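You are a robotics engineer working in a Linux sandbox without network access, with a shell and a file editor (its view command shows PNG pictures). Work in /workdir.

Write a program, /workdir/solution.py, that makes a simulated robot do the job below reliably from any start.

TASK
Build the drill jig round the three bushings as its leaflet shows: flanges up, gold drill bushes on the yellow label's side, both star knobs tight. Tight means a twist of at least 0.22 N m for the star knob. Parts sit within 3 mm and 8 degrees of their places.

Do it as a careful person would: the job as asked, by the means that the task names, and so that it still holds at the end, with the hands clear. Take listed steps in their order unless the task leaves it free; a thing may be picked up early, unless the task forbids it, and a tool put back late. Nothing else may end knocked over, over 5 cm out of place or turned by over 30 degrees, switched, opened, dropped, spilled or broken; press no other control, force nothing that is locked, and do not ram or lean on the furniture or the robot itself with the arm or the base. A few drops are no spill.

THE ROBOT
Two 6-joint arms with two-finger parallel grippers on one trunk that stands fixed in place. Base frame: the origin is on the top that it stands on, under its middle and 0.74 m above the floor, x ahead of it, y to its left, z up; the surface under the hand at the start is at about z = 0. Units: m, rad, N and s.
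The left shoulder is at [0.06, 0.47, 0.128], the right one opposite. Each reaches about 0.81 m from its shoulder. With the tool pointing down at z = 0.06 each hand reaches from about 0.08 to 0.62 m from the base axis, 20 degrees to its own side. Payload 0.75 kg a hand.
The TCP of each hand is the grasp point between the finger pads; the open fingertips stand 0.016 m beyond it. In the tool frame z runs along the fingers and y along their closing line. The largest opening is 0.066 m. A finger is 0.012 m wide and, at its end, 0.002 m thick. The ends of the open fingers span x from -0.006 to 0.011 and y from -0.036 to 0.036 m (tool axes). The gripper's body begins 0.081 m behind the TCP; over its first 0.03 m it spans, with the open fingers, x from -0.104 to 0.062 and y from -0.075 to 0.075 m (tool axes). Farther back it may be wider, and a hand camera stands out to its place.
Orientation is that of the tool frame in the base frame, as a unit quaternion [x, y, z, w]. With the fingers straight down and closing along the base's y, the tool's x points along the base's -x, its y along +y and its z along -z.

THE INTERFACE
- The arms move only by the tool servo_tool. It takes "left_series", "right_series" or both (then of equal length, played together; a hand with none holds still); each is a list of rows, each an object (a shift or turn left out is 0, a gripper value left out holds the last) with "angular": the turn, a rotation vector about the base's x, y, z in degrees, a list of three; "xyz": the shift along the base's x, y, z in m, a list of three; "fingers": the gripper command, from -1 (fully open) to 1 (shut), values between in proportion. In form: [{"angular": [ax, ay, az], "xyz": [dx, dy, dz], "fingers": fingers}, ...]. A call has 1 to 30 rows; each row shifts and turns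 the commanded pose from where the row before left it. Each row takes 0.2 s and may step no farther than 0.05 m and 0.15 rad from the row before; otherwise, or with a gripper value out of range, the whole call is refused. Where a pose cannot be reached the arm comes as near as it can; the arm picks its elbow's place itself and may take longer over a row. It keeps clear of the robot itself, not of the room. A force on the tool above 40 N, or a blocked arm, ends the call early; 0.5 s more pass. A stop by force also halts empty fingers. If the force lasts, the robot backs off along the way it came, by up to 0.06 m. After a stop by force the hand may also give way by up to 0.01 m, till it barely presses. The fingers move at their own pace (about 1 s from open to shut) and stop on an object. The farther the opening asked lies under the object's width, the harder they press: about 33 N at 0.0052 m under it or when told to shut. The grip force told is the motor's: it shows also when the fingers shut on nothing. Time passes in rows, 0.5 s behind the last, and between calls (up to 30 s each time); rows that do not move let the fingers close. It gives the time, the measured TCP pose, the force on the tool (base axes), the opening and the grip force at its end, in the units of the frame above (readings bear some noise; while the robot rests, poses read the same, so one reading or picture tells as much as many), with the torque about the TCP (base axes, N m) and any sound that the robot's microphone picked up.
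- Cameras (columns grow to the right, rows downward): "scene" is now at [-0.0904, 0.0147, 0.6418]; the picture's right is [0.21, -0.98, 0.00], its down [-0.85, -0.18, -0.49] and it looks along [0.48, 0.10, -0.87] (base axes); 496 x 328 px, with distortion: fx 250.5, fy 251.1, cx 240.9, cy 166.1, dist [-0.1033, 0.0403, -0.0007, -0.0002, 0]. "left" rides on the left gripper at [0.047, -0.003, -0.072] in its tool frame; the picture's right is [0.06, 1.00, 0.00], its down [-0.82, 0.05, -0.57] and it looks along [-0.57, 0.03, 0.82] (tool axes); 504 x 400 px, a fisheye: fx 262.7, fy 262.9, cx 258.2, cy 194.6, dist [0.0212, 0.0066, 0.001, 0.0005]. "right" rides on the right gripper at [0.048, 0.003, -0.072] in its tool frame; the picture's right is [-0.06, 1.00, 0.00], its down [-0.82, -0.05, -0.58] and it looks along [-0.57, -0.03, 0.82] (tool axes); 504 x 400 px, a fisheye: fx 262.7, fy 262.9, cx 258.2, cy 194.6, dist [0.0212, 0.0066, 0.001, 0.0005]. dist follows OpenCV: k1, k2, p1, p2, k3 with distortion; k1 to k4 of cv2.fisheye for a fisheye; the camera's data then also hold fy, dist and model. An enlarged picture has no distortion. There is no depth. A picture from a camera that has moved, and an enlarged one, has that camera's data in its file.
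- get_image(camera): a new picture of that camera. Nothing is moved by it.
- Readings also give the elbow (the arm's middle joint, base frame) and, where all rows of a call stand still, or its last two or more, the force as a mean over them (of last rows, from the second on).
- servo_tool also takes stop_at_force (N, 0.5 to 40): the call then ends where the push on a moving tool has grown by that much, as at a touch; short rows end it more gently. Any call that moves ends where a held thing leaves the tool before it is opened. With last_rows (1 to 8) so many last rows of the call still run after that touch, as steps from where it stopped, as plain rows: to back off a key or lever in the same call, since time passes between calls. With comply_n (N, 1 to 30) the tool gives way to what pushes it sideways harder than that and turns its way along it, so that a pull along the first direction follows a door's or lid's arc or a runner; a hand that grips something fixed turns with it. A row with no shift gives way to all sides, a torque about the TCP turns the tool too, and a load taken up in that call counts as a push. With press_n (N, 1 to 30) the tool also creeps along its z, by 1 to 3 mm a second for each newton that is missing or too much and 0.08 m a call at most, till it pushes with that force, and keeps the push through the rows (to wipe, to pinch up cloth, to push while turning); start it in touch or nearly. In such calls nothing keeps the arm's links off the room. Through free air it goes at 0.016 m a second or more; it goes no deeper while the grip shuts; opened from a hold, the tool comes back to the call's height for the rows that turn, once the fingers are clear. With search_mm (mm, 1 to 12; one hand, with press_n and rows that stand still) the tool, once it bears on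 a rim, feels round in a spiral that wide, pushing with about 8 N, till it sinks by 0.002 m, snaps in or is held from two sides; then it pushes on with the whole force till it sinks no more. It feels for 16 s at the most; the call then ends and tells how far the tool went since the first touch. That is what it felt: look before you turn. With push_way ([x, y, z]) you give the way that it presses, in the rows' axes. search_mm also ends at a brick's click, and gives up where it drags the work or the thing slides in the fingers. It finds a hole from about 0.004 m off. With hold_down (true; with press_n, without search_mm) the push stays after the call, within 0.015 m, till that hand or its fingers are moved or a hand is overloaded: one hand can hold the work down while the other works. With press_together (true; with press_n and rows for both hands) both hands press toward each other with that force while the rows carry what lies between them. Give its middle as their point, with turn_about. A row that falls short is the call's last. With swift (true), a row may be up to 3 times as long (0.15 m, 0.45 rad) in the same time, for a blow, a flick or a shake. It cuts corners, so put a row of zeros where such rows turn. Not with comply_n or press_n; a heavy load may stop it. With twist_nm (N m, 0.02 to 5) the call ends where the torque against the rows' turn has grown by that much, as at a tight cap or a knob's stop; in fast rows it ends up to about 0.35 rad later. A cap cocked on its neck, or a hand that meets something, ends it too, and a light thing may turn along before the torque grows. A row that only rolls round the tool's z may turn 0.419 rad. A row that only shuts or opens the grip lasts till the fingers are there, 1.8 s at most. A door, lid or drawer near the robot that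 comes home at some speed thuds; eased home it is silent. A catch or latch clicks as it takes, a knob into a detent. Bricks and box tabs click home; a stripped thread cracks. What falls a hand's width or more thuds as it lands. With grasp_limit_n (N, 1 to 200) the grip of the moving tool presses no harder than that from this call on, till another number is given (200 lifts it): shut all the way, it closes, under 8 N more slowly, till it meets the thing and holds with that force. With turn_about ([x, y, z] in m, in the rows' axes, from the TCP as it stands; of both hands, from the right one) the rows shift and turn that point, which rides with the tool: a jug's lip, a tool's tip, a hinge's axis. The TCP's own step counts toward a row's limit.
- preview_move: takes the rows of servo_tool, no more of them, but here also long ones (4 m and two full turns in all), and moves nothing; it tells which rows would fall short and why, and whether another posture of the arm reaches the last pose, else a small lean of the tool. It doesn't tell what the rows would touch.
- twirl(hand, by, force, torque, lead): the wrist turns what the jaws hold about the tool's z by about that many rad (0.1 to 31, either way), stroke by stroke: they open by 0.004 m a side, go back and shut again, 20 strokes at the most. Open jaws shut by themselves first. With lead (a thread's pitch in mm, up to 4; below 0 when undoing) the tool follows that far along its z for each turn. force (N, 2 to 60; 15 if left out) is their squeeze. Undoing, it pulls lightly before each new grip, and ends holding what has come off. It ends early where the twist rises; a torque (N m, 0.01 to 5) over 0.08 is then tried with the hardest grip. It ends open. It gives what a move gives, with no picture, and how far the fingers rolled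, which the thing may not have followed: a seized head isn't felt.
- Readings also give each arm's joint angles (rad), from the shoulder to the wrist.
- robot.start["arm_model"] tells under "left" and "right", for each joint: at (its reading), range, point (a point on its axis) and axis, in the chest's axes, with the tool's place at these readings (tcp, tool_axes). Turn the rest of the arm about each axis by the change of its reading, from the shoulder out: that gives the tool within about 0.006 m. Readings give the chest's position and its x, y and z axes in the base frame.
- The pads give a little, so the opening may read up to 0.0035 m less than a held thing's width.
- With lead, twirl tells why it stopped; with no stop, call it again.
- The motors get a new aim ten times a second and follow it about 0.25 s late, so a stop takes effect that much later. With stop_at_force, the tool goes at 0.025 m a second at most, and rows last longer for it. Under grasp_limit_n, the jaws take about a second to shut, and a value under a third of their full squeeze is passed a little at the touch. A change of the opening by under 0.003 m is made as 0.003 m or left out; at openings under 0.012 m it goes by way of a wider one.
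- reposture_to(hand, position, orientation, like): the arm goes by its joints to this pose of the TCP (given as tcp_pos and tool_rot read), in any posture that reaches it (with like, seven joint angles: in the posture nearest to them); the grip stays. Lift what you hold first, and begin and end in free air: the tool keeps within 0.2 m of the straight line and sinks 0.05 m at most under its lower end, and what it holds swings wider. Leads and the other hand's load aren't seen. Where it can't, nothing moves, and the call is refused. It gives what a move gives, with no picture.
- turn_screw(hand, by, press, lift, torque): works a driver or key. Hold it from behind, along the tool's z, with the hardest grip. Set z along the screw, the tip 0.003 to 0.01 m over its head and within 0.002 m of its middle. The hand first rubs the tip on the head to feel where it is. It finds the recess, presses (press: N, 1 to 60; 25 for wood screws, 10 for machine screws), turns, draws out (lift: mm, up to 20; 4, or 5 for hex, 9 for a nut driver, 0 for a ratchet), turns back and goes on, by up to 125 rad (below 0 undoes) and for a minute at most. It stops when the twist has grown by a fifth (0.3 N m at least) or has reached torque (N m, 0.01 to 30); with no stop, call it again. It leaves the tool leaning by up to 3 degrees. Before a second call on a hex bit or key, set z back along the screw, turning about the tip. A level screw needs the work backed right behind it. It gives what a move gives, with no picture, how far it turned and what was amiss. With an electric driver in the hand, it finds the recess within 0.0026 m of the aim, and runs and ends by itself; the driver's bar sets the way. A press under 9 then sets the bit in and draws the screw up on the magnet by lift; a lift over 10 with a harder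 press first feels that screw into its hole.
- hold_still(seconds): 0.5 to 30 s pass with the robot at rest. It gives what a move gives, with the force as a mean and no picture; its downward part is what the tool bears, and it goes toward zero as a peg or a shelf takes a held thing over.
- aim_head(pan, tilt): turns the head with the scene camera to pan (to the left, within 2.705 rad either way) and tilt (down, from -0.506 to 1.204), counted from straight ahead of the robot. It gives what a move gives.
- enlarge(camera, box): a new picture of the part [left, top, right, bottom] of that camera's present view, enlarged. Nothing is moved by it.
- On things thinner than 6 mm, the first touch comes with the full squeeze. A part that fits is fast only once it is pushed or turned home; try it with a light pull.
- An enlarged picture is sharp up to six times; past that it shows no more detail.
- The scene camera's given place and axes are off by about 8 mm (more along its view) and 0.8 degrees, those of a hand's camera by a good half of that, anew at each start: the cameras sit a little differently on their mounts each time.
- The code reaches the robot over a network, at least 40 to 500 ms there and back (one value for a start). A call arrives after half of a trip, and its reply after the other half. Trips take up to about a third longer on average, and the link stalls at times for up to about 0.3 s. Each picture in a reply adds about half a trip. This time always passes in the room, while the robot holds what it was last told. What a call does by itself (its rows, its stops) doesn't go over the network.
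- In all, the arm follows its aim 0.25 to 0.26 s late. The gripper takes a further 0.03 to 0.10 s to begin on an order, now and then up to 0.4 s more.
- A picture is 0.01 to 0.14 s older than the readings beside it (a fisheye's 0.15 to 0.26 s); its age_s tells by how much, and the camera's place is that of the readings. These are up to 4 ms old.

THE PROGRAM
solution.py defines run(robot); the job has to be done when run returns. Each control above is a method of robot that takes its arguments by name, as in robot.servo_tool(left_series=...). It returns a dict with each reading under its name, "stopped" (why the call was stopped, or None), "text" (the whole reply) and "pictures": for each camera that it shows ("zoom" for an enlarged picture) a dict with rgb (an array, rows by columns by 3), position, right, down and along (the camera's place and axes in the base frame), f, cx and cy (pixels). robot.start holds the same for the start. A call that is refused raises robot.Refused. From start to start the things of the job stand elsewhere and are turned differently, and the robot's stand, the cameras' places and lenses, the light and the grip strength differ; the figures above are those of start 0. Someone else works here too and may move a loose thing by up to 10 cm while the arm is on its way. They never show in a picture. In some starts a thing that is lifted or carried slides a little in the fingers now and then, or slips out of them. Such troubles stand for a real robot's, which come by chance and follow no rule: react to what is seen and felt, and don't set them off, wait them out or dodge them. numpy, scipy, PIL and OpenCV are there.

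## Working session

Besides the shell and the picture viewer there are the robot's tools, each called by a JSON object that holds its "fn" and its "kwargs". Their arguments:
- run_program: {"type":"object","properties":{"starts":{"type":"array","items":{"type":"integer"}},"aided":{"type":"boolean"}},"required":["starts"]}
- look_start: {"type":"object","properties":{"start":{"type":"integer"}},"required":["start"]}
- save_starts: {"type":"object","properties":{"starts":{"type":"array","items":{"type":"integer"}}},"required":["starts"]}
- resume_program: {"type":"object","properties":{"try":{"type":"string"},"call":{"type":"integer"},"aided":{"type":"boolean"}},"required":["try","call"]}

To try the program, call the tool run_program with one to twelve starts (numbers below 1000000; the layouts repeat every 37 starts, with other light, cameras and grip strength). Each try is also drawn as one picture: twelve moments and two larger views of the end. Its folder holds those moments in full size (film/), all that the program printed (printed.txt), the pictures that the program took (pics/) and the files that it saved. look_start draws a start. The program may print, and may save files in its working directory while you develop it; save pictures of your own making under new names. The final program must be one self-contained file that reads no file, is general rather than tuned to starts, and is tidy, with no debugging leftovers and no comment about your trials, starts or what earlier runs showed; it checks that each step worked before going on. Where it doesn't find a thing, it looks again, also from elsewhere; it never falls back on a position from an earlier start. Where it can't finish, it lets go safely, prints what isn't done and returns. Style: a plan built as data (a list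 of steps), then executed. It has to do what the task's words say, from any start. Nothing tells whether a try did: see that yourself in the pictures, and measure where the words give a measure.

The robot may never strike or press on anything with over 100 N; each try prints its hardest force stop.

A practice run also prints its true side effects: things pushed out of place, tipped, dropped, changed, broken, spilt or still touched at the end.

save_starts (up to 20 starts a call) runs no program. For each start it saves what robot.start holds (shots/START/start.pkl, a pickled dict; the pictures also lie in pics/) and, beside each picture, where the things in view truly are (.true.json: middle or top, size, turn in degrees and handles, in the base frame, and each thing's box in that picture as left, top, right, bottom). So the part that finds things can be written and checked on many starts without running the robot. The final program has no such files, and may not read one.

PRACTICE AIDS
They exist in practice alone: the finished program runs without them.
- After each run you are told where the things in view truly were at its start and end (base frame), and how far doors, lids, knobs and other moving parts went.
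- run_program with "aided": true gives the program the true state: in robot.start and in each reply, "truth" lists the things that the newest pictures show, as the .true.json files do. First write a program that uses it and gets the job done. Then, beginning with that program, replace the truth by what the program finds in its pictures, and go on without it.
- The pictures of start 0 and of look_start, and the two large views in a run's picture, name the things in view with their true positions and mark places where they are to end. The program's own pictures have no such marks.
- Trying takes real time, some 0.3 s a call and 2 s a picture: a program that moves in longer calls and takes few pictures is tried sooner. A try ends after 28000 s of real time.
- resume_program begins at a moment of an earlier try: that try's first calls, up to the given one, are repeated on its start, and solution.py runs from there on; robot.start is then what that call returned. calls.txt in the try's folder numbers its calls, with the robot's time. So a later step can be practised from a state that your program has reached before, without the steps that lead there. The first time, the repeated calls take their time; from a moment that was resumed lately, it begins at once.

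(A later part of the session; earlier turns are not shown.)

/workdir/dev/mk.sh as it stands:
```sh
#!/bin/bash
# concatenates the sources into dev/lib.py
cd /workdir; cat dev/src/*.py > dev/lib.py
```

```bash
cd /workdir/dev; cat src/60_job*
```

```text
# ---------------------------------------------------------------- the plan

@dataclass(frozen=True)
class Step:
    """A skill of Job, applied to parts of one kind and their seats: x, y, z (mm) and yaw (degrees) on the base."""
    skill: str
    kind: Kind
    seats: tuple


KNOB_SEATS = tuple((x, 0, 81, 0) for x in STUDS)
PLAN = [
    Step("fit", SPIGOT, tuple((x, 0, 10, 0) for x in NESTS)),
    Step("fit", BUSHING, tuple((x, 0, 34, 0) for x in NESTS)),
    Step("fit", PILLAR, tuple((x, 0, 24, 0) for x in STUDS)),
    Step("fit", PLATE, ((0, 0, 60, 0),)),
    Step("fit", WASHER, tuple((x, 0, 72, -90) for x in STUDS)),
    Step("fit", KNOB, KNOB_SEATS),
    Step("tighten", KNOB, KNOB_SEATS),
    Step("fit", GOLD, tuple((x, -ROW, 61, 0) for x in NESTS)),
    Step("fit", BLACK, tuple((x, ROW, 61, 0) for x in NESTS)),
]
LEAD = 1.25 * MM / (2 * np.pi)   # how far a knob sinks for each rad
STROKE = 4 * np.pi / 3           # four lobes
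TIGHT = 0.4                      # N m as read, which includes the wrist's friction
SURE = 0.52                      # the score from which a thing counts as found
PATIENCE = 14                    # attempts that one step may take


def seat_pose(seat):
    return standing(*np.array(seat[:3]) * MM, np.radians(seat[3]))


def level(T, z=0.0):
    return standing(*T[:2, 3], z, yaw_of(T))


def turned(T, angles, heights=(0,)):
    return [nudged(T, (0, 0, z * MM, 0, 0, np.radians(angle))) for z in heights for angle in angles]


# ---------------------------------------------------------------- the bench

class Bench:
    """What is known of the things on the bench, and the ways of getting about and looking at them."""

    def __init__(self, robot):
        self.robot = robot
        self.arms = [Arm(robot, side) for side in ("left", "right")]
        self.scene_correction = pose()
        self.base, self.calibrated = None, False
        self.fixtures, self.loose, self.refuted = [], [], []
        self.fitted = {}    # (kind, seat): pose on the base

    def fitted_parts(self):
        return [Thing(kind, self.base.T @ T, 1.0) for (kind, _), T in self.fitted.items()]

    def things(self):
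        return [self.base] + self.fixtures + self.loose + self.fitted_parts()

    def jig(self):
        return Group([(BASE.shape, pose())] + [(kind.shape, T) for (kind, _), T in self.fitted.items()])

    def wanted(self):
        return {step.kind: sum((step.kind, seat) not in self.fitted for seat in step.seats) for step in PLAN}

    def travel(self, arm, T):
        """Lifts the hand, crosses the bench clear of everything tall, and ends over T or at it."""
        load = (arm.hold, arm.held.kind) if arm.held else ()
        path = arm.rise(CRUISE - lowest(arm.tool(), *load))
        end = arm.solve(cruising(T, *load))
        if end is None:
            raise Trouble("a pose lies out of reach")
        room = Room(self.fixtures, self.arms)
        hulls = HAND + [member[0] for member in arm.fingers().members]
        if arm.held:
            hulls.append(Hull(moved(arm.hold, arm.held.kind.shape.bounds) / MM))
        routes = [[end]]
        for x, y, z in ((0.28, 0.2, 0.18), (0.22, 0.12, 0.25), (0.3, 0.35, 0.25)):
            via = arm.solve(pose((x, np.sign(arm.shoulder[1]) * y, z), pointing(0)))
            routes.append([np.r_[via[:5], (path[-1][5] + end[5]) / 2], end])
        ways = []
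        for stops in routes:
            way = [q for a, b in zip([path[-1]] + stops, stops) for q in arm.swing(a, b)]
            ways.append((min(min(room.gap(arm.tool(q), hulls, 0.25), arm.wall_gap(q) + 0.005) for q in way[::2]), way))
            if ways[-1][0] > 0.02:
                break
        arm.follow(path + max(ways, key=lambda way: way[0])[1])

    def park(self, *arms):
        for arm in arms:
            T = pose((0.33, 0.96 * arm.shoulder[1], 0.26), pointing(0))
            if norm(difference(arm.tool(), T)[:3]) > 0.03:
                self.travel(arm, T)

    def visit(self, arm, T):
        """Parks the other arm and brings this one to T."""
        self.park(*(other for other in self.arms if other is not arm))
        self.travel(arm, T)
        if norm(difference(arm.tool(), T)[:3]) > 0.008:
            arm.move(T)

    def viewpoints(self, arm, targets, distances):
        """Poses, high over the bench, from which the hand's camera looks at one of the targets."""
        room, poses = Room(self.things(), self.arms), []
        for yaw, lean, target, distance in itertools.product(np.radians(ROUND[::2]), (-0.35, 0, 0.25), targets, distances):
            R = pointing(yaw, lean)
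            tool = pose(target - R @ moved(arm.mount, UP * distance), R)
            if lowest(tool) > CRUISE and arm.strain(tool) < 0.5 and room.hand_gap(tool) >= 0.03:
                poses.append(tool)
        return poses

    def look_at(self, target, distances, away=None):
        """Brings a hand's camera to look down at a point, from the side that faces away. Gives the arm, or None."""
        options = [(arm, tool) for arm in self.arms for tool in self.viewpoints(arm, [target], distances)]
        if not options:
            return None

        def cost(option):
            arm, tool = option
            view = (tool @ arm.mount)[:3, 2]
            return view[2] + 0.3 * norm(tool[:3, 3] - arm.tool()[:3, 3]) + (0 if away is None else unit(view[:2]) @ away[:2])

        arm, tool = min(options, key=cost)
        self.visit(arm, tool)
        return arm

    def overview(self):
        """The scene camera's picture of the bench, and a sharper one stitched from enlargements."""
        self.park(*self.arms)
        wide = Picture(self.robot.get_image(camera="scene")["pictures"]["scene"])
        wide.T = self.scene_correction @ wide.told
        bench = grid(np.linspace(-0.09, 0.66, 6), np.linspace(-0.62, 0.62, 6), [0])
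        return wide, sharpened(self.robot, "scene", wide, bench, (4, 2))

    def find_base(self):
        """Finds the base and its label with the scene camera, turning the head if need be."""
        for pan, tilt in ((0, 1.1), (0.15, 1.0), (-0.15, 1.2)):
            self.robot.aim_head(pan=pan, tilt=tilt)
            wide, sharp = self.overview()
            masks = colours(sharp)
            fit = find_large(sharp, BASE, masks["green"], (0, 0, 0.015), (0,))
            T = label_side(sharp, masks["gold"], fit.T)
            if fit.support > 0.45 and T is not None:
                return wide, sharp, refine(sharp, BASE.shape, T, slack((5, 5, 6), (1, 1, 1)))
        raise Trouble("the base was not found")

    def find_fixtures(self, wide, sharp):
        fits = {LEAFLET: find_large(wide, LEAFLET, colours(wide)["blue"], (0.027, -0.103, 0.044), (np.pi / 2, -np.pi / 2)),
                RACK: find_large(sharp, RACK, colours(sharp)["wood"], (0, 0, 0.015), (0, np.pi / 2))}
        found = [Thing(kind, level(fit.T)) for kind, fit in fits.items() if fit.support > 0.5]
        self.fixtures = found + [old for old in self.fixtures if all(old.kind is not new.kind for new in found)]

    def find_walls(self, wide):
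        """Finds where, if at all, a wall shows beside the bench. It stands a little beyond the bench's edge."""
        wall = colours(wide)["beige"]
        for arm in self.arms:
            for y in np.arange(0.54, 0.8, 0.01):
                if share(wide, wall, grid(np.linspace(0.1, 0.55, 30), [np.sign(arm.shoulder[1]) * y], [0])) > 0.4:
                    break
            arm.wall = y + 0.04

    def guesses_in(self, picture, kinds, known, centre, reach):
        """Guesses at the parts of these kinds in a picture, other than the known ones."""
        plates = []
        picture.blockers += robot_solids(self.arms) + [(t.kind.shape, t.T) for t in self.fixtures if t.kind is LEAFLET]
        if PLATE in kinds:
            fit = find_large(picture, PLATE, colours(picture)["blue"], (0, 0, 0.01), (0,))
            flat = fit.T[2, 3] < 0.008 and lean_of(fit.T) < 0.06
            if fit.support > 0.55 and on_bench(fit.T[:3, 3]) and picture.visible(fit.T[None, :3, 3])[0]:
                plates = [Thing(PLATE, level(fit.T) if flat else fit.T, fit.support)]
        return plates + find_small(picture, [kind for kind in SMALL if kind in kinds], known + plates, centre, reach)

    def examine(self, arm, thing):
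        """The thing as an enlarged picture from the hand's camera shows it, scored by how well it fits."""
        kind = thing.kind
        picture = arm.look(None if kind is PLATE else thing.surroundings)
        turns = [0] if kind.alike is ROUND and abs(thing.T[2, 2]) > 0.9 else range(-12, 13, 3)
        fit = locate(picture, kind.shape, turned(thing.T, turns, (-4, 2)), 0.018, slack((4, 4, 2), (0.4, 0.4, 4)))
        turn = about_z(difference(fit.T, thing.T)[5] * (len(turns) > 1))
        in_view = fit.count > 60 and picture.visible(moved(fit.T, kind.shape.cloud)).mean() > 0.55
        seen = Thing(kind, pose(fit.T[:3, 3], turn @ thing.T[:3, :3]))
        taken = any(part.kind.shape is kind.shape and clash(seen, part) for part in self.fitted_parts())
        seen.score = fit.support * (in_view and not taken and true_to_colour(picture, kind, fit.T))
        return seen

    def search(self, target, missing, known, hints):
        """The missing parts that a hand's camera makes sure of round a target."""
        arm, found = self.look_at(target, (0.25, 0.3, 0.35)), []
        if arm:
            guesses = self.guesses_in(arm.look(), missing, known, target, 0.2)
            guesses += [hint for hint in hints if norm(hint.middle - target) < 0.2]
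            for guess in sorted(guesses, key=lambda guess: -guess.score)[:8]:
                if guess.score > 0.3 and not any(clash(guess, thing) and thing.score > 0.65 for thing in found):
                    found.append(self.examine(arm, guess))
        return [thing for thing in found if thing.score > SURE]

    def find_loose(self, sharp):
        """Finds the loose parts in the scene's picture, and looks with the hands for those that it leaves in doubt."""
        self.loose, wanted = [], self.wanted()
        guesses = self.guesses_in(sharp, [kind for kind in wanted if wanted[kind]], self.things(), np.zeros(2), np.inf)
        guesses = [guess for guess in guesses if not any(
            guess.kind is old.kind and norm(guess.middle - old.middle) < 0.008
            and abs(lean_of(guess.T) - lean_of(old.T)) < 0.1 for old in self.refuted)]
        targets = list(grid((0.08, 0.28, 0.48), (-0.45, -0.15, 0.15, 0.45), [0.012]))
        while True:
            self.loose = likeliest(guesses, wanted)
            doubtful = [thing for thing in self.loose if thing.score < SURE]
            missing = [kind for kind in wanted if sum(t.kind is kind and t.score >= SURE for t in self.loose) < wanted[kind]]
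            if not targets or not missing:
                return
            hints = np.array([thing.middle for thing in doubtful + self.refuted[-1:]] or [self.base.T[:3, 3]])
            target = targets.pop(int(np.argmin([norm(hints - target).min() for target in targets])))
            guesses += self.search(target, missing, [thing for thing in self.things() if thing not in doubtful], doubtful)

    def calibrate_arms(self):
        """Calibrates the hands' cameras on the fingers, and the arms on widely differing views of the base."""
        sightings, rough = [], self.base.T
        for arm in self.arms:
            poses = self.viewpoints(arm, moved(rough, [(-0.05, 0, 0.02), (0.05, 0, 0.02)]), (0.25, 0.3))
            mounted, count = False, 0
            for tool in varied(arm, poses, 5, 3):
                self.visit(arm, tool)
                picture = arm.look()
                mounted = mounted or fit_mount(arm, picture)
                guesses = turned(self.base.T, np.linspace(-5, 5, 7), (-12, 0, 12))
                fit = locate(picture, BASE.shape, guesses, 0.045, slack((10, 10, 10), (2, 2, 2)))
                if mounted and fit.support > 0.5:
                    sightings.append(sighting(arm, fit))
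                    self.base.T, count = calibrate(self.arms, sightings, rough), count + 1
                if count == 5:
                    break
            if count < 3:
                raise Trouble(f"the {arm.side} hand's camera did not find the base")

    def get_ready(self):
        """Finds the base, calibrates both arms and all cameras on it, and then finds the parts."""
        for arm in self.arms:
            arm.spread(OPENING)
        wide, sharp, seen = self.find_base()
        self.base = Thing(BASE, level(seen.T))
        self.find_fixtures(wide, sharp)
        self.calibrate_arms()
        self.scene_correction = scene_correction(sharp, seen, self.base.T) @ self.scene_correction
        wide.T = sharp.T = self.scene_correction @ wide.told
        self.calibrated = True
        self.find_walls(wide)
        self.find_fixtures(wide, sharp)
        self.find_loose(sharp)

    def survey(self):
        """Finds everything afresh."""
        wide, sharp = self.overview()
        doubt = slack((4, 4, 3), (0.5, 0.5, 2))
        here = locate(sharp, self.jig(), [self.base.T], 0.008, doubt)
        anywhere = locate(sharp, self.jig(), turned(self.base.T, range(-45, 46, 3)), 0.12, doubt)
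        if anywhere.support > here.support + 0.15:
            self.base.T = level(anywhere.T)
        self.find_fixtures(wide, sharp)
        self.find_loose(sharp)

    def sight_jig(self, arm, reach, closely=False):
        """Where the hand's camera sees the jig."""
        picture = arm.look()
        if arm.held:
            picture.blockers.append((arm.held.kind.shape, arm.tool() @ arm.hold))
        guesses = turned(self.base.T, np.linspace(-1.8, 1.8, 5) if reach > 0.01 else [0])
        fit = locate(picture, self.jig(), guesses, reach, slack((3, 3, 2), (0.4, 0.4, 1)))
        if fit.support < 0.35:
            raise Trouble("the jig is not where it was")
        if closely:
            sharp = sharpened(self.robot, arm.side, picture, picture.on_level(picture.outline(self.jig(), fit.T)[1], 0), (1, 3))
            fit = locate(sharp, self.jig(), turned(fit.T, (-0.5, 0, 0.5)), 0.002, slack((2, 2, 2), (0.4, 0.4, 1)))
        self.base.T = level(fit.T)
        return fit.T

    def sight_held(self, arm):
        """Measures how the held thing sits in the fingers, and tells whether it was seen there."""
        kind, T = arm.held.kind, arm.tool() @ arm.hold
        shape = kind.shape
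        picture = arm.look(None if kind is PLATE else moved(T, shape.middle + 1.3 * (shape.bounds - shape.middle)))
        tool, pinch = arm.tool(), pose(np.array(kind.pinch) * MM)

        def best(tilts, depths, reach, doubt):
            guesses = [tool @ pinch @ pose(UP * z * MM, (0, np.radians(tilt), 0)) @ inverse(pinch) @ arm.hold
                       for tilt in tilts for z in depths]
            return locate(picture, shape, guesses, reach, slack((2, 0.5, 2), (1, doubt, 2), tool))

        fit = best([0], (-3, 0, 3), 0.005, 2)
        if fit.support < 0.48:
< truncated lines 293-341 >
..."""
        return np.array([self.error((x, 0, 0)) for x in 0.85 * self.arm.held.kind.shape.bounds[[0, -1], 0]])

    def hover(self):
        """Comes down in steps till the part is centred just over its entry. Gives how far it trails in height."""
        for height in np.array([12, 7, 3, 9, 5, 2.5, 9, 5, 2.5]) * MM:
            self.arm.move(self.tool(self.entry + height), 0.01)
            if height < 4 * MM and norm(self.ends()[:, :2]).max() < 1.4 * MM:
                break
        return np.clip(0.8 * (self.error()[2] - self.entry - height), -0.002, 0.003)

    def lower(self, height, offset=(0, 0)):
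        self.arm.move(self.tool(height, offset), 0.004, free=False)

    def wiggle(self, height, width):
        """Circles the part about its place and swings it, with only the joints that leave its height alone."""
        times = np.linspace(0, 1, 28)
        radii = width * np.minimum(0.3 + times, 1) * np.minimum(8 * (1 - times), 1)
        swings = np.c_[2 * np.sin(22 * times), np.zeros((28, 3)), 5 * np.cos(22 * times), 6 * np.sin(13 * times)]
        self.arm.follow(list(self.arm.postures([self.tool(height)]) + swings * radii[:, None]), free=False)


class Job(Bench):
    """The skills that carry out the plan."""

    def __init__(self, robot):
        super().__init__(robot)
        self.tight = set()

    def open_seats(self, step):
        done = self.fitted if step.skill == "fit" else self.tight
        return [seat for seat in step.seats if (step.kind, seat) not in done]

    def pick(self, move):
        """Looks at the thing from close by, pinches it and lifts it a little."""
        arm, thing, kind = move.arm, move.thing, move.thing.kind
        width, waist = thing.waist
        arm.spread(max(move.opening, 0.05))
        self.visit(arm, move.grip @ pose(-UP * APPROACH * (1.5 if kind is PLATE else 1)))
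        seen = self.examine(arm, thing)
        if seen.score < 0.4:
            self.refuted.append(thing)
            raise Trouble(f"the {kind.name} is not where it was")
        grip = gripping(seen, seen.T[:3, :3] @ thing.T[:3, :3].T @ move.grip[:3, :3])
        thing.T = seen.T
        if abs(arm.width - move.opening) > 0.004:
            arm.spread(move.opening)
        arm.move(grip @ pose(-UP * 0.025))
        arm.move(grip, 0.01)
        if not arm.settle(grip):
            raise Trouble(f"the fingers met something at the {kind.name}")
        thing.T = facing(thing, arm.tool())
        hold = inverse(arm.tool()) @ thing.T
        arm.spread(0)
        if abs(arm.width - (width - 1) * MM) > 4.5 * MM:
            raise Trouble(f"the fingers missed the {kind.name}")
        arm.held, arm.hold = thing, shifted(hold, [0, -moved(hold, waist)[1], 0])
        self.loose.remove(thing)
        arm.doubt += 3 * (kind is PLATE)
        arm.move(shifted(arm.tool(), UP * 0.025), 0.012)

    def let_go(self, arm, lift=0.03):
        arm.spread(min(arm.width + 0.012, OPENING))
        arm.held, arm.doubt = None, arm.doubt + 1
        arm.move(shifted(arm.tool(), UP * 0.02), 0.008)
        arm.follow(arm.rise(lift - 0.02))

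    def set_down(self, arm, T):
        """Puts the held thing down on the bench, in the pose T."""
        thing = arm.held
        self.travel(arm, T @ inverse(arm.hold))
        planned = arm.hold
        self.sight_held(arm)
        tool = T @ inverse(arm.hold)
        if arm.strain(tool) == np.inf or moved(tool, HAND_CORNERS)[:, 2].min() < 0.005:
            tool = shifted(T @ inverse(planned), T[:3, 3] - (T @ inverse(planned) @ arm.hold)[:3, 3])
        arm.move(shifted(tool, UP * 0.02))
        arm.move(shifted(tool, UP * 0.007), 0.008)
        for depth in (2, 6, 10):
            arm.move(shifted(tool, -UP * depth * MM), 0.003, free=False)
            if arm.tool()[2, 3] - tool[2, 3] > (2.5 - depth) * MM:
                break
        thing.T = shifted(T, (arm.tool() @ arm.hold - T)[:3, 3] * [1, 1, 0])
        self.loose.append(thing)
        self.let_go(arm)

    def insert(self, arm, place):
        """Brings the held part into its place on the base, and tells whether it went in."""
        kind, target = arm.held.kind, Target(arm, self.base.T, place)
        side = np.sign(target.jig[:3, 1] @ (arm.shoulder - target.jig[:3, 3]))
        self.travel(arm, target.tool(target.entry + 0.02, (0, 0.07 * side * (kind is PLATE))))
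        target.jig = self.sight_jig(arm, 0.025, kind is PLATE)
        if not self.sight_held(arm):
            raise Trouble(f"the {kind.name} was not seen in the fingers")
        arm.move(target.tool(target.entry + 0.02))
        if kind is PLATE:
            return self.thread_plate(arm, target)
        target.jig = self.sight_jig(arm, 0.005)
        return self.start_knob(arm, target) if kind is KNOB else self.push_home(arm, target)

    def push_home(self, arm, target):
        """Lowers a part into its hole or onto its pin, feeling for that if the part does not find it by itself."""
        target.hover()
        target.lower(target.entry - 0.008)
        if target.error()[2] > target.entry - 0.004:
            arm.press(10, search_mm=5)
        if target.error()[2] > target.entry - 0.004:
            return False
        if target.error()[2] > 0.002:
            slot = target.place[:2, 0] * MM
            target.lower(-0.003, slot if arm.held.kind is WASHER else np.clip(target.error()[:2], -0.003, 0.003) / 2)
        if target.error()[2] > 0.003:
            arm.press(12)
        return target.error()[2] < 0.007 and norm(target.error()[:2]) < 0.007

    def start_knob(self, arm, target):
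        """Sets a knob on its stud and gives it a first stroke."""
        target.place = target.place @ standing(0, 0, 0, round((arm.roll + STROKE / 2) / (np.pi / 3)) * np.pi / 3)
        arm.follow(arm.swing(arm.q, arm.solve(target.tool(target.entry + 0.02))))
        target.hover()
        target.lower(target.entry - 0.005)
        return arm.twist(STROKE, twist_nm=0.15)

    def thread_plate(self, arm, target):
        """Eases the plate onto both studs. It swivels between the pads and jams if it tilts, so its ends are watched."""
        def ends():
            self.sight_held(arm)
            return target.ends()[:, 2]

        lag, hold = target.hover(), arm.hold
        shallow = target.entry - 0.005 - lag
        target.lower(shallow)
        for width in (0.004, 0.006, 0.008, 0.005, 0.007, 0.009, None):
            heights = ends()
            if np.ptp(heights) < 0.004 and heights.max() > target.entry - 0.003:
                target.lower(shallow - 0.003)
                heights = ends()
            if heights.max() < target.entry - 0.003:
                break
            if not width or norm(difference(arm.hold, hold)[3:]) > 0.13:
                return False
            target.wiggle(shallow, width if np.ptp(heights) < 0.005 else 0.65 * width)
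        for _ in range(5):
            if heights.max() < 0.003 or np.ptp(heights) > 0.007:
                break
            target.lower(max(heights.mean() - 0.006, -0.002) - lag, np.clip(target.error()[:2], -0.002, 0.002))
            heights = ends()
        return True

    def check_seat(self, arm, kind, seat):
        """Looks whether a part sits in its seat, and takes note of it."""
        jig, seen = self.sight_seat(arm, kind, seat)
        error = difference(seen.T, seat_pose(seat))
        if seen.score < 0.4:
            return False
        self.loose = [thing for thing in self.loose if thing.kind is not kind or not clash(thing, Thing(kind, jig @ seen.T))]
        if norm(error[:2]) < 2.5 * MM and (kind is KNOB or error[2] < 3 * MM) and (kind is not WASHER or abs(error[5]) < 0.1):
            self.fitted[kind, seat] = seen.T if kind is KNOB else seat_pose(seat)
        else:
            self.loose.append(Thing(kind, jig @ seen.T))
        return True

    def fit(self, step):
        """Makes the next move that the step's parts need: into a seat, or out of the way."""
        kind, centre = step.kind, self.base.T[:3, 3]
        goals = {seat: self.base.T @ seat_pose(seat) for seat in self.open_seats(step)}
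        parts = sorted((thing for thing in self.loose if thing.kind is kind),
                       key=lambda t: (not level_under(t.middle, [self.base]), not t.upright, -t.score))
        if not parts:
            raise Trouble(f"no {kind.name} was found")
        riders = [t for t in self.loose if kind is PLATE and t.kind is not PLATE and t.middle[2] > parts[0].middle[2]
                  and level_under(t.middle, parts) > 0]
        move = self.next_move(riders, [], centre) if riders else self.next_move(parts, list(goals.values()), centre)
        with move.arm.trying(move.grip):
            self.pick(move)
        with move.arm.trying(move.release):
            self.deliver(move, next((seat for seat, goal in goals.items() if goal is move.goal), None))

    def deliver(self, move, seat):
        """Brings the part that was picked into a seat or, without one, to its free place."""
        arm, kind = move.arm, move.thing.kind
        if seat is None:
            self.set_down(arm, move.end)
            return
        place = seat_pose(seat) @ inverse(move.goal) @ move.end
        if not any(self.insert(arm, place) for _ in range(1 if kind is PLATE else 3)):
            raise Trouble(f"the {kind.name} did not go home")
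        self.let_go(arm, 0.055)
        if not self.check_seat(arm, kind, seat):
            raise Trouble(f"the {kind.name} was not seen in its seat")

    def next_move(self, parts, goals, centre):
        for part in parts:
            move = route(self.arms, self.things(), part, goals, centre)
            if move:
                return move
        for part in parts:
            move = clearing(self.arms, self.things(), self.loose, part, goals, centre)
            if move:
                return move
        self.refuted += parts
        raise Trouble(f"no {parts[0].kind.name} can be reached")

    def tighten(self, step):
        """Turns a knob down its stud, stroke by stroke, till it is tight."""
        seat = self.open_seats(step)[0]
        knob, centre = Thing(KNOB, self.base.T @ self.fitted[KNOB, seat]), self.base.T[:3, 3]
        options = [(arm, gripping(knob, pointing(yaw))) for arm in self.arms for yaw in np.radians(ROUND)]
        arm, tool = min(options, key=lambda o: o[0].strain(o[1]) + 10 * o[1][:2, 0] @ (centre[:2] - knob.T[:2, 3]))
        arm.shunned.append(tool)
        arm.spread(0.056)
        self.visit(arm, shifted(tool, UP * 0.055))
        jig, seen = self.sight_seat(arm, KNOB, seat)
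        if seen.score < 0.4:
            del self.fitted[KNOB, seat]
            raise Trouble("the star knob is not on its stud")
        knob.T = level(jig @ seen.T, (jig @ seen.T)[2, 3])
        to_go = (seen.T[2, 3] - seat[2] * MM) / LEAD
        for _ in range(18):
            grips = [gripping(knob, pointing(yaw_of(knob.T) + turn)) for turn in np.radians(KNOB.holds)]
            grip = min(grips, key=lambda T: abs(arm.sign * arm.solve(T)[5] + STROKE / 2))
            arm.wind_back(grip)
            if not arm.settle(grip):
                raise Trouble("the fingers met something at the star knob")
            arm.spread(0)
            if abs(arm.width - KNOB.width * MM) > 4 * MM:
                raise Trouble("the fingers missed the star knob")
            before = arm.roll
            free = arm.twist(STROKE, 0.4 if to_go > STROKE + 8 else 0.148, twist_nm=0.15)
            tight = not free and self.pull_tight(arm)
            angle = arm.roll - before
            knob.T, to_go = knob.T @ standing(0, 0, -LEAD * angle * (to_go > 0), -angle), to_go - angle
            if tight:
                break
            arm.spread(0.049)
        self.let_go(arm, 0.055)
        self.visit(arm, shifted(tool, UP * 0.05))
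        _, seen = self.sight_seat(arm, KNOB, seat)
        self.fitted[KNOB, seat] = seen.T
        if not tight or seen.T[2, 3] - seat[2] * MM > 4 * MM:
            raise Trouble("the star knob did not come tight on its washer")
        self.tight.add((KNOB, seat))

    def pull_tight(self, arm):
        """Turns on in small steps, and tells whether the twist has reached its mark."""
        step = 0.03
        for _ in range(14):
            if arm.roll > 2.85 or not arm.twist(step):
                return False
            if arm.torque() > TIGHT:
                return True
            step = np.clip(0.7 * (TIGHT - arm.torque()), 0.03, 0.1)
        return False

    def empty_hands(self):
        """Puts back what the hands still hold, opens them and lifts them."""
        for arm in self.arms:
            if arm.held:
                arm.play([{"fingers": 1}])
                if arm.width > 0.005:
                    self.set_down(arm, arm.held.T)
                arm.held = None
            if lowest(arm.tool()) < CRUISE - 0.01:
                arm.spread(min(arm.width + 0.012, OPENING))
                arm.follow(arm.rise(CRUISE - lowest(arm.tool())))
            arm.spread(OPENING)

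    def recover(self, step):
        """Gets back to a known state: hands empty, everything found afresh, the step's open seats looked at."""
        self.empty_hands()
        self.survey()
        if step.skill == "fit" and len([t for t in self.loose if t.kind is step.kind and not level_under(t.middle, [self.base])]) < len(self.open_seats(step)):
            for seat in self.open_seats(step):
                arm = self.look_at(moved(self.base.T, seat_pose(seat)[:3, 3] + UP * 0.01), (0.16, 0.2, 0.24))
                if arm:
                    self.check_seat(arm, step.kind, seat)

    def next_step(self):
        return next((step for step in PLAN if self.open_seats(step)), None)

    def carry_out(self):
        """Works through the plan, starting afresh after each trouble, till it is done or a step has had its attempts."""
        attempts, troubled = dict.fromkeys(PLAN, 0), False
        while (step := self.next_step()) and attempts[step] < PATIENCE:
            attempts[step] += 1
            try:
                if not self.calibrated:
                    self.get_ready()
                elif troubled:
                    self.recover(step)
                troubled = False
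                if self.open_seats(step):
                    getattr(self, step.skill)(step)
            except (Trouble, self.robot.Refused) as trouble:
                troubled = True
                print(f"Trying again: {trouble}.")

    def finish(self):
        """Leaves the hands empty and clear of the work, and tells what is not done."""
        for _ in range(3):
            with contextlib.suppress(Trouble, self.robot.Refused):
                self.empty_hands()
                self.park(*self.arms)
                break
        for step in PLAN:
            if self.open_seats(step):
                print(f"Not done: {step.skill} {step.kind.name} ({len(self.open_seats(step))} of {len(step.seats)}).")


def run(robot):
    job = Job(robot)
    job.carry_out()
    job.finish()
```

```bash
cd /workdir/dev; sed -n 285,345p src/60_job.py
```

```text
        def best(tilts, depths, reach, doubt):
            guesses = [tool @ pinch @ pose(UP * z * MM, (0, np.radians(tilt), 0)) @ inverse(pinch) @ arm.hold
                       for tilt in tilts for z in depths]
            return locate(picture, shape, guesses, reach, slack((2, 0.5, 2), (1, doubt, 2), tool))

        fit = best([0], (-3, 0, 3), 0.005, 2)
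        if fit.support < 0.48:
            slid = best(range(-30, 31, 6), (-6, -2, 2, 6), 0.009, 4)
            fit = slid if slid.support > fit.support + 0.04 else fit
        if fit.support > 0.3:
            arm.hold = inverse(tool) @ fit.T
        return fit.support > 0.3

    def sight_seat(self, arm, kind, seat):
        """The pose, on the base, of the part that the hand's camera sees at a seat, and how well it fits."""
        known = self.fitted.pop((kind, seat), None)
        try:
            shape, place = kind.shape, seat_pose(seat)
            picture = arm.look()
            both = Group([(self.jig(), pose())] + [(shape, place if known is None else known)] * (kind is not KNOB))
            picture.blockers += [(shape, self.base.T @ shifted(place, UP * z * MM)) for z in (0, 9) if kind is KNOB]
            jig = locate(picture, both, [self.base.T], 0.01, slack((3, 3, 2), (0.4, 0.4, 1))).T
            if kind is not PLATE:
                picture = arm.look(Thing(kind, jig @ place).surroundings)
            picture.blockers.append((self.jig(), jig))
        finally:
            if known is not None:
                self.fitted[kind, seat] = known
        guesses = turned(jig @ place, range(0, 60, 3), (0, 2.5, 5, 7.5)) if kind is KNOB else [jig @ place]
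        fit = locate(picture, shape, guesses, 0.004, slack((1, 1, 2 if kind is KNOB else 1), (0.3, 0.3, 3)))
        return jig, Thing(kind, inverse(jig) @ fit.T, fit.support * true_to_colour(picture, kind, fit.T))


# ---------------------------------------------------------------- the job

@dataclass
class Target:
    """The place, on the jig as last seen, to which an arm brings the part that it holds."""
    arm: Arm
    jig: np.ndarray
    place: np.ndarray

    @property
    def entry(self):
        return self.arm.held.kind.entry * MM

    def tool(self, height, offset=(0, 0)):
        """The tool's pose with the part so high over its place."""
        return self.jig @ shifted(self.place, (*offset, height)) @ inverse(self.arm.hold)

    def error(self, point=(0, 0, 0)):
        """How far a point of the part is from its place, in the jig's axes."""
        return moved(inverse(self.jig) @ self.arm.tool() @ self.arm.hold, point) - moved(self.place, point)

    def ends(self):
        """That error at both ends of the part's underside."""
        return np.array([self.error((x, 0, 0)) for x in 0.85 * self.arm.held.kind.shape.bounds[[0, -1], 0]])

    def hover(self):
        """Comes down in steps till the part is centred just over its entry. Gives how far it trails in height."""
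```

```bash
cd /workdir/dev; cat src/35_survey.py; cat build.py; cat dbg.py
```

```text
# ---------------------------------------------------------------- finding things

def sharpened(robot, camera, wide, points, counts, focal=800.0):
    """The part of a picture that shows the points, stitched from so many enlargements across and down."""
    pixels, tiles = np.clip(wide.pixels(points), 0, wide.size), []
    xs, ys = (np.linspace(a, b, n + 1) for a, b, n in zip(pixels.min(0), pixels.max(0), counts))
    for (left, right), (top, bottom) in itertools.product(zip(xs, xs[1:]), zip(ys, ys[1:])):
        corners = np.clip([left - 3, top - 3, right + 3, bottom + 3], 0, np.tile(wide.size, 2))
        tiles.append(Picture(robot.enlarge(camera=camera, box=[int(v) for v in corners])["pictures"]["zoom"], wide.T))
    picture = stitch(wide, tiles, focal)
    picture.blockers = list(wide.blockers)
    return picture


def stitch(wide, tiles, focal):
    """One picture from enlarged tiles, each brought to the exposure of the wide picture."""
    boxes = [(np.array([[0, 0], tile.size]) - tile.centre) * focal / tile.f for tile in tiles]
    low, high = np.min(boxes, (0, 1)), np.max(boxes, (0, 1))
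    rgb = np.zeros((*(high - low).astype(int)[::-1], 3), np.uint8)
    for tile, corners in zip(tiles, boxes):
        own = grid(*(np.arange(10, n - 10, 12) for n in tile.size))
        same = np.clip(wide.pixels(tile.T[:3, 3] + tile.rays(own)), 0, wide.size - 1).astype(int)
        gain = np.median((wide.rgb[same[:, 1], same[:, 0]] + 1.0) / (tile.rgb[own[:, 1], own[:, 0]] + 1.0), 0)
        warp = np.c_[np.diag(focal / tile.f), corners[0] - low]
        cv2.warpAffine(np.uint8(np.minimum(tile.rgb * gain, 255)), warp, rgb.shape[1::-1], rgb, cv2.INTER_LINEAR,
                       cv2.BORDER_TRANSPARENT)
    right, down, along, position = wide.told[:3].T
    return Picture({"rgb": rgb, "f": focal, "cx": -low[0], "cy": -low[1], "position": position,
                    "right": right, "down": down, "along": along}, wide.T)


def colours(picture):
    """Masks of the colours, judged against the grey bench."""
    bench = picture.pixels(grid(np.linspace(0.1, 0.5, 30), np.linspace(-0.45, 0.45, 40), [0]))
    x, y = bench[picture.holds(bench)].astype(int).T
    light, redness, blueness = np.moveaxis(picture.tones - np.median(picture.tones[y, x], 0), -1, 0)
    return {"green": (redness < -0.12) & (blueness < 0.12),
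            "blue": (blueness > 0.25) & (redness < -0.1),
            "wood": (redness > 0.15) & (blueness < -0.25),
            "beige": (redness > 0.05) & (blueness < -0.12),
            "red": redness > 0.55,
            "gold": (redness < 0.55) & (blueness < -0.35),
            "black": (light < -0.3) & (np.abs(redness) < 0.3) & (np.abs(blueness) < 0.4) | (light < -0.95),
            "grey": (np.abs(redness) < 0.2) & (np.abs(blueness) < 0.3) | (light < -0.95)}


def share(picture, mask, points):
    """The share of the points that show on the mask."""
    pixels = picture.pixels(points)
    x, y = np.round(pixels[picture.holds(pixels)]).astype(int).T
    return mask[y, x].mean() if len(x) else 0.0


def find_large(picture, kind, mask, mark, turns):
    """Finds a large thing from a patch of its colour, which lies about the point mark of its frame."""
    closed = cv2.morphologyEx(np.uint8(mask), cv2.MORPH_CLOSE, np.ones((3, 3)))
    _, patches, stats, _ = cv2.connectedComponentsWithStats(closed)
    guesses = []
    for patch in 1 + np.argsort(-stats[1:, cv2.CC_STAT_AREA])[:8]:
        spots = picture.on_level(np.argwhere(patches == patch)[:, ::-1], mark[2])[:, :2]
        centre, sides, angle = cv2.minAreaRect(np.float32(spots))
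        if 0.08 < max(sides) < 0.4 and norm(centre) < 0.9:
            along = np.radians(angle + 90 * (sides[1] > sides[0]))
            for turn, twist in itertools.product(turns, (-0.06, -0.03, 0, 0.03, 0.06)):
                T = standing(*centre, mark[2], along + turn + twist) @ pose(-np.array(mark))
                guesses.append(slide_onto(picture, kind.shape, T, 0.03))
    guesses.sort(key=lambda guess: -guess[1])
    fits = [refine(picture, kind.shape, T, slack((5, 5, 6), (1, 1, 2))) for T, _ in guesses[:3]]
    return max(fits, key=lambda fit: fit.support, default=Fit(pose()))


def label_side(picture, gold, T):
    """The base's pose with its label on the side where yellow shows, or None."""
    label = grid(np.linspace(-28, 28, 15), np.linspace(-37, -27, 5), [24]) * MM
    poses = [T, T @ standing(0, 0, 0, np.pi)]
    shares = [share(picture, gold, moved(T, label)) for T in poses]
    return poses[np.argmax(shares)] if abs(shares[0] - shares[1]) > 0.25 else None


def resting(kind, spot, level, pitch=0.0, yaw=0.0):
    """The pose of a thing that rests on a level with its middle over the spot and its top leaning towards yaw."""
    T = standing(*spot[:2], 0, yaw) @ pose(turn=(0, pitch, 0)) @ pose(-kind.shape.middle)
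    return shifted(T, UP * (level + 0.3 * MM - moved(T, kind.shape.skin)[:, 2].min()))


def slabs_of(things):
    return [(SOLE if thing.kind is BASE else thing.kind.shape, thing.T) for thing in things
            if thing.kind in (BASE, RACK, PLATE)]


def level_under(spot, things, margin=0.0):
    """The height of the highest slab under a spot, or of the bench; the slabs count as wider by the margin."""
    return max([T[2, 3] + slab.height for slab, T in slabs_of(things)
                if (np.abs(moved(inverse(T), spot)[:2]) < slab.half + margin).all()], default=0.0)


def attitudes(kind, pitch):
    """The pitch with each yaw that is worth trying for a kind, in rad."""
    yaws = range(0, 360, 20) if pitch % 180 else range(0, 360 // len(kind.alike), 15)
    return np.radians([(pitch, yaw) for yaw in yaws])


def busy_spots(picture, known):
    """Pixels round which there are curved edges that no known thing explains, strongest first."""
    contrast = norm(cv2.morphologyEx(picture.tones, cv2.MORPH_GRADIENT, np.ones((3, 3))))
    field = picture.edge_field(1) * np.minimum(contrast / 0.3, 1)
    for thing in known:
        for x, y in np.round(picture.outline(thing.kind.shape, thing.T, 1)[1]).astype(int):
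            field[y - 3:y + 4, x - 3:x + 4] = 0
    size = picture.pixel_size(picture.on_level(picture.size / 2, 0))
    strength, real, imaginary = (cv2.GaussianBlur(np.float32(part), (0, 0), 7 * MM / size)
                                 for part in (np.abs(field), field.real, field.imag))
    busy = strength - np.hypot(real, imaginary)
    peaks = np.argwhere((busy == cv2.dilate(busy, np.ones((int(14 * MM / size),) * 2))) & (busy > 0.025))
    return peaks[np.argsort(-busy[tuple(peaks.T)]), ::-1]


def paintwork(picture, kind, T):
    """Points of a thing that face the camera and have its kind's colour."""
    skin, eye = kind.shape.skin, moved(inverse(T), picture.T[:3, 3])
    skin = skin[(skin[:, 2] > kind.painted[0] * MM) & (skin[:, 2] < kind.painted[1] * MM)]
    skin = skin[::len(skin) // 300 + 1]
    return moved(T, skin[~kind.shape.hides(skin + 0.5 * MM * unit(eye - skin), eye)])


def true_to_colour(picture, kind, T):
    """Whether a thing's colour suits its kind, where another kind has the same shape."""
    points = paintwork(picture, kind, T)
    golden = share(picture, picture.tones[..., 2] < -0.35, points[picture.visible(points)]) > 0.35
    return kind not in (GOLD, BLACK) or golden == (kind is GOLD)


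def judge(picture, masks, kind, T):
    """Fits a resting thing to the picture and scores it by its edges all round and by its colour."""
    shape = kind.shape
    T = refine(picture, shape, T, slack((2, 2, 0.5), (0.5, 0.5, 8)), (2.5, 1.5)).T
    _, pixels, normals = picture.outline(shape, T, 1.5)
    eye = moved(inverse(T), picture.T[:3, 3])
    across = pixels + np.array([-1, 0, 1])[:, None, None] * normals * 0.8
    x, y = np.round(across).astype(int).T
    match = (picture.edge_field(1)[y, x].T * (normals @ [1, -1j]) ** 2).real.max(0)
    rays = picture.rays(np.vstack([pixels + 1.5 * normals, pixels - 1.5 * normals])) @ T[:3, :3]
    weight = np.where(shape.hides(eye + 2 * rays, eye).reshape(2, -1).all(0), 0.3, 1)
    facing = unit(pixels - picture.pixels(moved(T, shape.middle))) @ arc(1, 0, 0.75)[0][:, :2].T
    facing = np.maximum(facing, 0) ** 4 * weight[:, None]
    edges = np.sqrt(np.maximum(match @ facing / (facing.sum(0) + 0.5), 0)).mean() ** 2
    colour = min(1.0, share(picture, masks[kind.colour], paintwork(picture, kind, T)) / 0.7)
    return Thing(kind, T, edges * colour * (1 if lean_of(T) < 0.2 else 0.95))


def guesses_at(picture, masks, pixel, kind, known, reach):
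    """For each pitch of a kind, the best fit near a pixel, on the bench or on a slab."""
    spots = {level: picture.on_level(pixel, level + kind.shape.middle[2])
             for level in [0.0] + [T[2, 3] + slab.height for slab, T in slabs_of(known)]}
    if share(picture, masks[kind.colour], spots[0] + grid(*[np.linspace(-reach, reach, 9)] * 2, [0])) < 0.04:
        return []

    def bears(level, spot, margin):
        return level_under(spot, known, -margin) <= level <= level_under(spot, known, margin)

    def fits(level, turns):
        tries = [slide_onto(picture, kind.shape, resting(kind, spots[level], level, *turn), reach) for turn in turns]
        things = [Thing(kind, T) for T, _ in sorted(tries, key=lambda result: -result[1])]
        things = [t for t in things if bears(level, t.middle, 2 * MM) and picture.visible(t.middle[None])[0]]
        return [judge(picture, masks, kind, thing.T) for thing in things[:3]]

    levels, found = [level for level in spots if bears(level, spots[level], reach)], []
    for pitch in kind.pitches:
        things = [thing for level in levels for thing in fits(level, attitudes(kind, pitch))]
        found += sorted(things, key=lambda thing: -thing.score)[:1]
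    return found


def clash(a, b):
    """Whether two things would take up the same room."""
    if (a.kind is PLATE) != (b.kind is PLATE):
        return False
    return norm(a.middle - b.middle) < 0.75 * sum(t.kind.shape.high[0] for t in (a, b))


def twins(picture, a, b):
    """Whether two things of a kind are one and the same in the picture."""
    eye = picture.T[:3, 3]
    way = unit(a.middle - eye)
    return a.kind is b.kind and norm(np.cross(b.middle - eye, way)) < a.kind.shape.high[0]


def find_small(picture, kinds, known, centre, reach):
    """Guesses at the small parts that lie within reach (in x and y) of a centre and are not known yet."""
    masks, pixels, guesses = colours(picture), busy_spots(picture, known), []
    spots = picture.on_level(pixels, 0.012)
    worthwhile = (np.abs(spots[:, :2] - centre[:2]) < reach).all(1) & on_bench(spots) & picture.visible(spots)
    picture.blockers += slabs_of(known)
    for pixel, spot in zip(pixels[worthwhile], spots[worthwhile]):
        explained = any(t.score > 0.6 and norm(picture.pixels(t.middle) - pixel) * picture.pixel_size(spot)
                        < t.kind.shape.high[0] and picture.visible(t.middle[None])[0]
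                        for t in guesses + known if t.kind in SMALL)
        if not explained:
            guesses += [guess for kind in kinds for guess in guesses_at(picture, masks, pixel, kind, known, 0.014)]
    return [guess for guess in guesses if not any(
        twins(picture, guess, thing) or thing.score > 0.9 and clash(guess, thing) for thing in known)]


def on_bench(spot):
    return (np.abs(spot[..., :2] - [0.27, 0]) < [0.37, 0.63]).all(-1)


def likeliest(guesses, wanted):
    """The best of the guesses, at most as many of each kind as wanted."""
    found = []
    for guess in sorted(guesses, key=lambda t: -t.score * t.kind.width ** 0.15):
        if (guess.score > 0.4 and sum(t.kind is guess.kind for t in found) < wanted[guess.kind]
                and not any(clash(guess, t) for t in found)):
            found.append(guess)
    return found
#!/usr/bin/env python3
# builds solution.py with the debug hooks; optional: run folder and call number to resume from
import sys,glob,pickle,os
open('/workdir/solution.py','w').write('def run(robot): print("BUILD FAILED")\n')
os.system('bash /workdir/dev/mk.sh')
s=open('/workdir/dev/lib.py').read()+open('/workdir/dev/dbg.py').read()
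res=None
if len(sys.argv)>2:
    d=glob.glob('/workdir/runs/'+sys.argv[1]+'*')[0]; n=int(sys.argv[2])
    import json,numpy as np
    st0=pickle.load(open('/workdir/shots/1/start.pkl','rb'))
    pics={}
    for h in('left','right'):
        p=json.load(open(sorted(glob.glob('/workdir/runs/*_'+d.split('_')[-1]+'/pics/000_%s.json'%h))[-1])); p['rgb']=np.zeros((400,504,3),np.uint8)[:1,:1].repeat(400,0).repeat(504,1); pics[h]=p
    res=(open(d+'/st%04d.pkl'%n,'rb').read().hex(),pickle.dumps({'pictures':pics,'arm_model':st0['arm_model']}).hex(),n)
s+='\nRESUME = %r\n'%(res,)
if os.path.exists('/workdir/dev/extra.py'): s+=open('/workdir/dev/extra.py').read()
open('/workdir/solution.py','w').write(s); compile(s,'s','exec')


# ======== development only
import pickle, time, traceback, os
np.set_printoptions(precision=2, suppress=True, linewidth=200)
_LOG = open("log.txt", "w"); _J = []; _N = [0]; _CALL = [0]; _T = [0.0]
def log(*a):
    print("[%d]" % _CALL[0], *a, file=_LOG, flush=True)
def _draw(pic, items, name):
    im = np.ascontiguousarray(pic.rgb[..., ::-1]).copy()
    for shape, T in items:
        for u in pic.outline(shape, T, 6)[1]:
            cv2.circle(im, tuple(np.round(u * 8).astype(int)), 6, (0, 255, 0), -1, cv2.LINE_AA, 3)
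    cv2.putText(im, name, (4, 16), 0, .5, (255, 0, 255), 1)
    cv2.imwrite("o%04d.jpg" % _CALL[0], im, [1, 88])
_locate = locate
def locate(picture, shape, guesses, reach, doubt):
    fit = _locate(picture, shape, guesses, reach, doubt)
    who = traceback.extract_stack(limit=2)[0].name
    d = difference(fit.T, guesses[len(guesses) // 2])
    if who == "<genexpr>": return fit
    log("   see", who, "sup %.2f n %d" % (fit.support, fit.count), "d", d[:3] * 1e3, np.degrees(d[3:]))
    _draw(picture, [(shape, fit.T)], "%d %s %.2f" % (_CALL[0], who, fit.support))
    return fit
_fit_mount = fit_mount
def fit_mount(arm, picture):
    m = arm.mount; r = _fit_mount(arm, picture)
    log("   MOUNT", r, "%.2f" % refine(picture, arm.fingers(), arm.tool(), slack((.1,) * 3, (.01,) * 3), (1.5,)).support if 0 else "", (m[:3, :3].T @ difference(arm.mount, m)[:3] * 1e3).round()); return r
def _wrap(cls, name, before=None, after=None, result=None):
    f = getattr(cls, name)
    def g(self, *a, **k):
        if before: before(self, *a, **k)
        r = f(self, *a, **k)
        if after: after(self, *a, **k)
        if result: result(self, r, *a, **k)
        return r
    setattr(cls, name, g)
def _moved(self, T, step=0, free=True):
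    d = difference(self.tool() @ (self.hold if self.held else pose()), T @ (self.hold if self.held else pose()))
    log("      move z %.1f" % (T[2, 3] * 1e3), "err", d[:3] * 1e3, np.degrees(d[3:]), "F", np.array(self.reply[self.side + "_force"]).round())
_wrap(Arm, "move", after=_moved)
_wrap(Arm, "wind_back", after=_moved)
_wrap(Arm, "spread", after=lambda s, w: log("      spread %.1f -> %.1f" % (w * 1e3, s.width * 1e3), s.reply[s.side + "_finger_force"]))
def _where(a):
    j = _J[-1]; T = inverse(j.base.T) @ a.tool() @ (a.hold if a.held else pose())
    return "at %s tilt %s yaw %.1f F %s" % (T[:3, 3] * 1e3, np.degrees(T[:2, 2]), np.degrees(yaw_of(T)), np.array(a.reply[a.side + "_force"]).round())
_wrap(Arm, "press", before=lambda s, f, **k: log("      PRESS from", _where(s)), after=lambda s, f, **k: log("      PRESS", f, k, _where(s)))
_wrap(Arm, "twist", after=lambda s, a, *r, **k: log("      twist %.2f roll %.2f Tz %.2f w %.1f" % (a, s.roll, s.torque(), s.width * 1e3), _where(s)))
def _mv(m):
    return "%s %s at %s pitch %.0f lean %.2f yaw %.0f -> %s cost %.2f open %.0f" % (m.arm.side, m.thing.kind.name, (m.thing.middle * 1e3).round(), np.degrees(lean_of(m.thing.T)), -np.arcsin(np.clip(m.grip[2, 0], -1, 1)), np.degrees(yaw_of(m.grip)), (m.end[:3, 3] * 1e3).round(), m.cost, m.opening * 1e3)
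_wrap(Job, "pick", before=lambda s, m: log("PICK t=%.0f" % _T[0], _mv(m)))
_wrap(Job, "insert", result=lambda s, r, a, p: log(" INSERT", r, (p[:3, 3] * 1e3).round(), _where(a)))
_wrap(Job, "set_down", before=lambda s, a, T: log(" SETDOWN"))
_wrap(Job, "tighten", before=lambda s, st: log("TIGHTEN"))
_wrap(Job, "let_go", before=lambda s, a, *r: log("  release", _where(a)))
_wrap(Job, "sight_held", after=lambda s, a: log("   hold", moved(a.hold, a.held.waist[1]) * 1e3, "axis", np.degrees(a.hold[:2, 2]), _where(a) if a.held.kind is PLATE else ""))
_wrap(Job, "sight_seat", result=lambda s, r, a, k, seat: log("  SEAT", k.name, "%.2f" % r[1].score, difference(r[1].T, seat_pose(seat))[:3] * 1e3, "%.1f" % np.degrees(difference(r[1].T, seat_pose(seat))[5])))
def _loose(s, p):
    _draw(p, [(t.kind.shape, t.T) for t in s.things()], "survey")
    log("LOOSE", len(s.loose), "of", sum(s.wanted().values()), "; ".join("%s %s %.0f %.2f" % (t.kind.name[:5], (t.middle * 1e3).round(), np.degrees(lean_of(t.T)), t.score) for t in s.loose))
_wrap(Job, "find_loose", after=_loose)
_wrap(Job, "guesses_in", result=lambda s, r, p, kinds, k, c, reach: log("  guesses", c, "; ".join("%s %s %.0f %.2f" % (t.kind.name[:5], (t.middle * 1e3).round(), np.degrees(lean_of(t.T)), t.score) for t in r if t.score > 0.3) if reach is not np.inf else len(r)))
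_wrap(Job, "examine", result=lambda s, r, a, t: log("   examined", t.kind.name, (r.middle * 1e3).round(), "%.0f %.2f -> %.2f" % (np.degrees(lean_of(t.T)), t.score, r.score)))
_LOOKS = {}
def _looked(a, *r):
    _LOOKS[_CALL[0]] = (a.side, a.q, a.width, a.hold if a.held else None); pickle.dump(_LOOKS, open("looks.pkl", "wb"))
_wrap(Arm, "look", after=_looked)
_affirm = Arm.affirm
def affirm(self):
    q = self.q.copy(); t = _T[0]; _affirm(self)
    log("      affirm", "BIG" if np.abs(self.q - q).max() > 0.004 else "", ((self.q - q) * 1e3).round(), "bias", (self.bias * 1e3).round(), "%.1f s" % (_T[0] - t))
Arm.affirm = affirm
_follow = Arm.follow
def follow(self, path, free=True):
    try: _follow(self, path, free)
    except Trouble:
        log("      q", self.q, "wanted", path[-1], "err", difference(self.tool(), self.tool(path[-1])) * 1e3); raise
Arm.follow = follow
_wrap(Job, "get_ready", after=lambda s: log("READY base", s.base.T[:2, 3] * 1e3, np.degrees(yaw_of(s.base.T)), [a.wall for a in s.arms], [a.errors * 1e3 for a in s.arms]))
_wrap(Job, "__init__", after=lambda s, r: _J.append(s))
_wrap(Trouble, "__init__", before=lambda s, *a: log("TROUBLE", *a))
_KINDS = [BASE, RACK, LEAFLET, PLATE, *SMALL]
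def _state(job):
    th = lambda t: t and (_KINDS.index(t.kind), t.T, t.score)
    return dict(base=th(job.base), fixtures=[th(t) for t in job.fixtures], loose=[th(t) for t in job.loose], fitted=[(_KINDS.index(k), s, T) for (k, s), T in job.fitted.items()], corr=job.scene_correction,
                tight=[s for _, s in job.tight], refuted=[th(t) for t in job.refuted],
                arms=[dict(errors=a.errors, mount=a.mount, bias=a.bias, way=a.way, aim=a.aim, shoulder=a.shoulder, upper=a.upper, doubt=a.doubt, wall=a.wall) for a in job.arms])
def _restore(job, st):
    th = lambda t: Thing(_KINDS[t[0]], t[1], t[2])
    job.base = th(st["base"]); job.fixtures = [th(t) for t in st["fixtures"]]; job.loose = [th(t) for t in st["loose"]]
    job.fitted = {(_KINDS[f[0]], f[1]): f[2] if len(f) > 2 else seat_pose(f[1]) for f in st["fitted"]}; job.scene_correction = st["corr"]
    job.tight = {(KNOB, s) for s in st.get("tight", [])}; job.refuted = [th(t) for t in st.get("refuted", [])]
    for a, d in zip(job.arms, st["arms"]): a.__dict__.update(d)
def _save(s, step):
    log("STATE"); pickle.dump(_state(s), open("st%04d.pkl" % _CALL[0], "wb"))
_wrap(Job, "fit", before=_save); _wrap(Job, "tighten", before=_save)
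class _Robot:
    def __init__(self, r): self._r = r
    def __getattr__(self, name):
        f = getattr(self._r, name)
        if name in ("start", "Refused"): return f
        def g(**k):
            _CALL[0] += 1
            try: r = f(**k)
            except self._r.Refused as e:
                log("REFUSED", name, e); raise
            _T[0] = r.get("clock", _T[0])
            extra = [l for l in r["text"].split("\n") if l and not l.startswith(("clock", "left_", "right_", "chest", "head pan", "stopped", "stops so far", "hardest press")) and "joints allow" not in l]
            if r.get("stopped") or (extra and name not in ("get_image", "enlarge")): log("     ", name, "STOP:", r.get("stopped"), extra)
            return r
        return g
_run = run
def run(robot):
    r = _Robot(robot); t0 = time.time()
    if RESUME:
        class R2(_Robot):
            start = dict(robot.start)
        st0 = pickle.loads(bytes.fromhex(RESUME[1])); R2.start.update(st0); r = R2(robot)
        def ready(job):
            _restore(job, pickle.loads(bytes.fromhex(RESUME[0]))); _CALL[0] = RESUME[2]; job.calibrated = True
        Job.get_ready = ready
    try:
        _run(r)
    except BaseException as e:
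        log(traceback.format_exc()[-1500:]); print("EXC", repr(e))
    j = _J[-1]
    log("END fitted", len(j.fitted), "real %.0f s" % (time.time() - t0)); print("fitted", len(j.fitted), "tight", len(j.tight), "real %.0f s" % (time.time() - t0))
```

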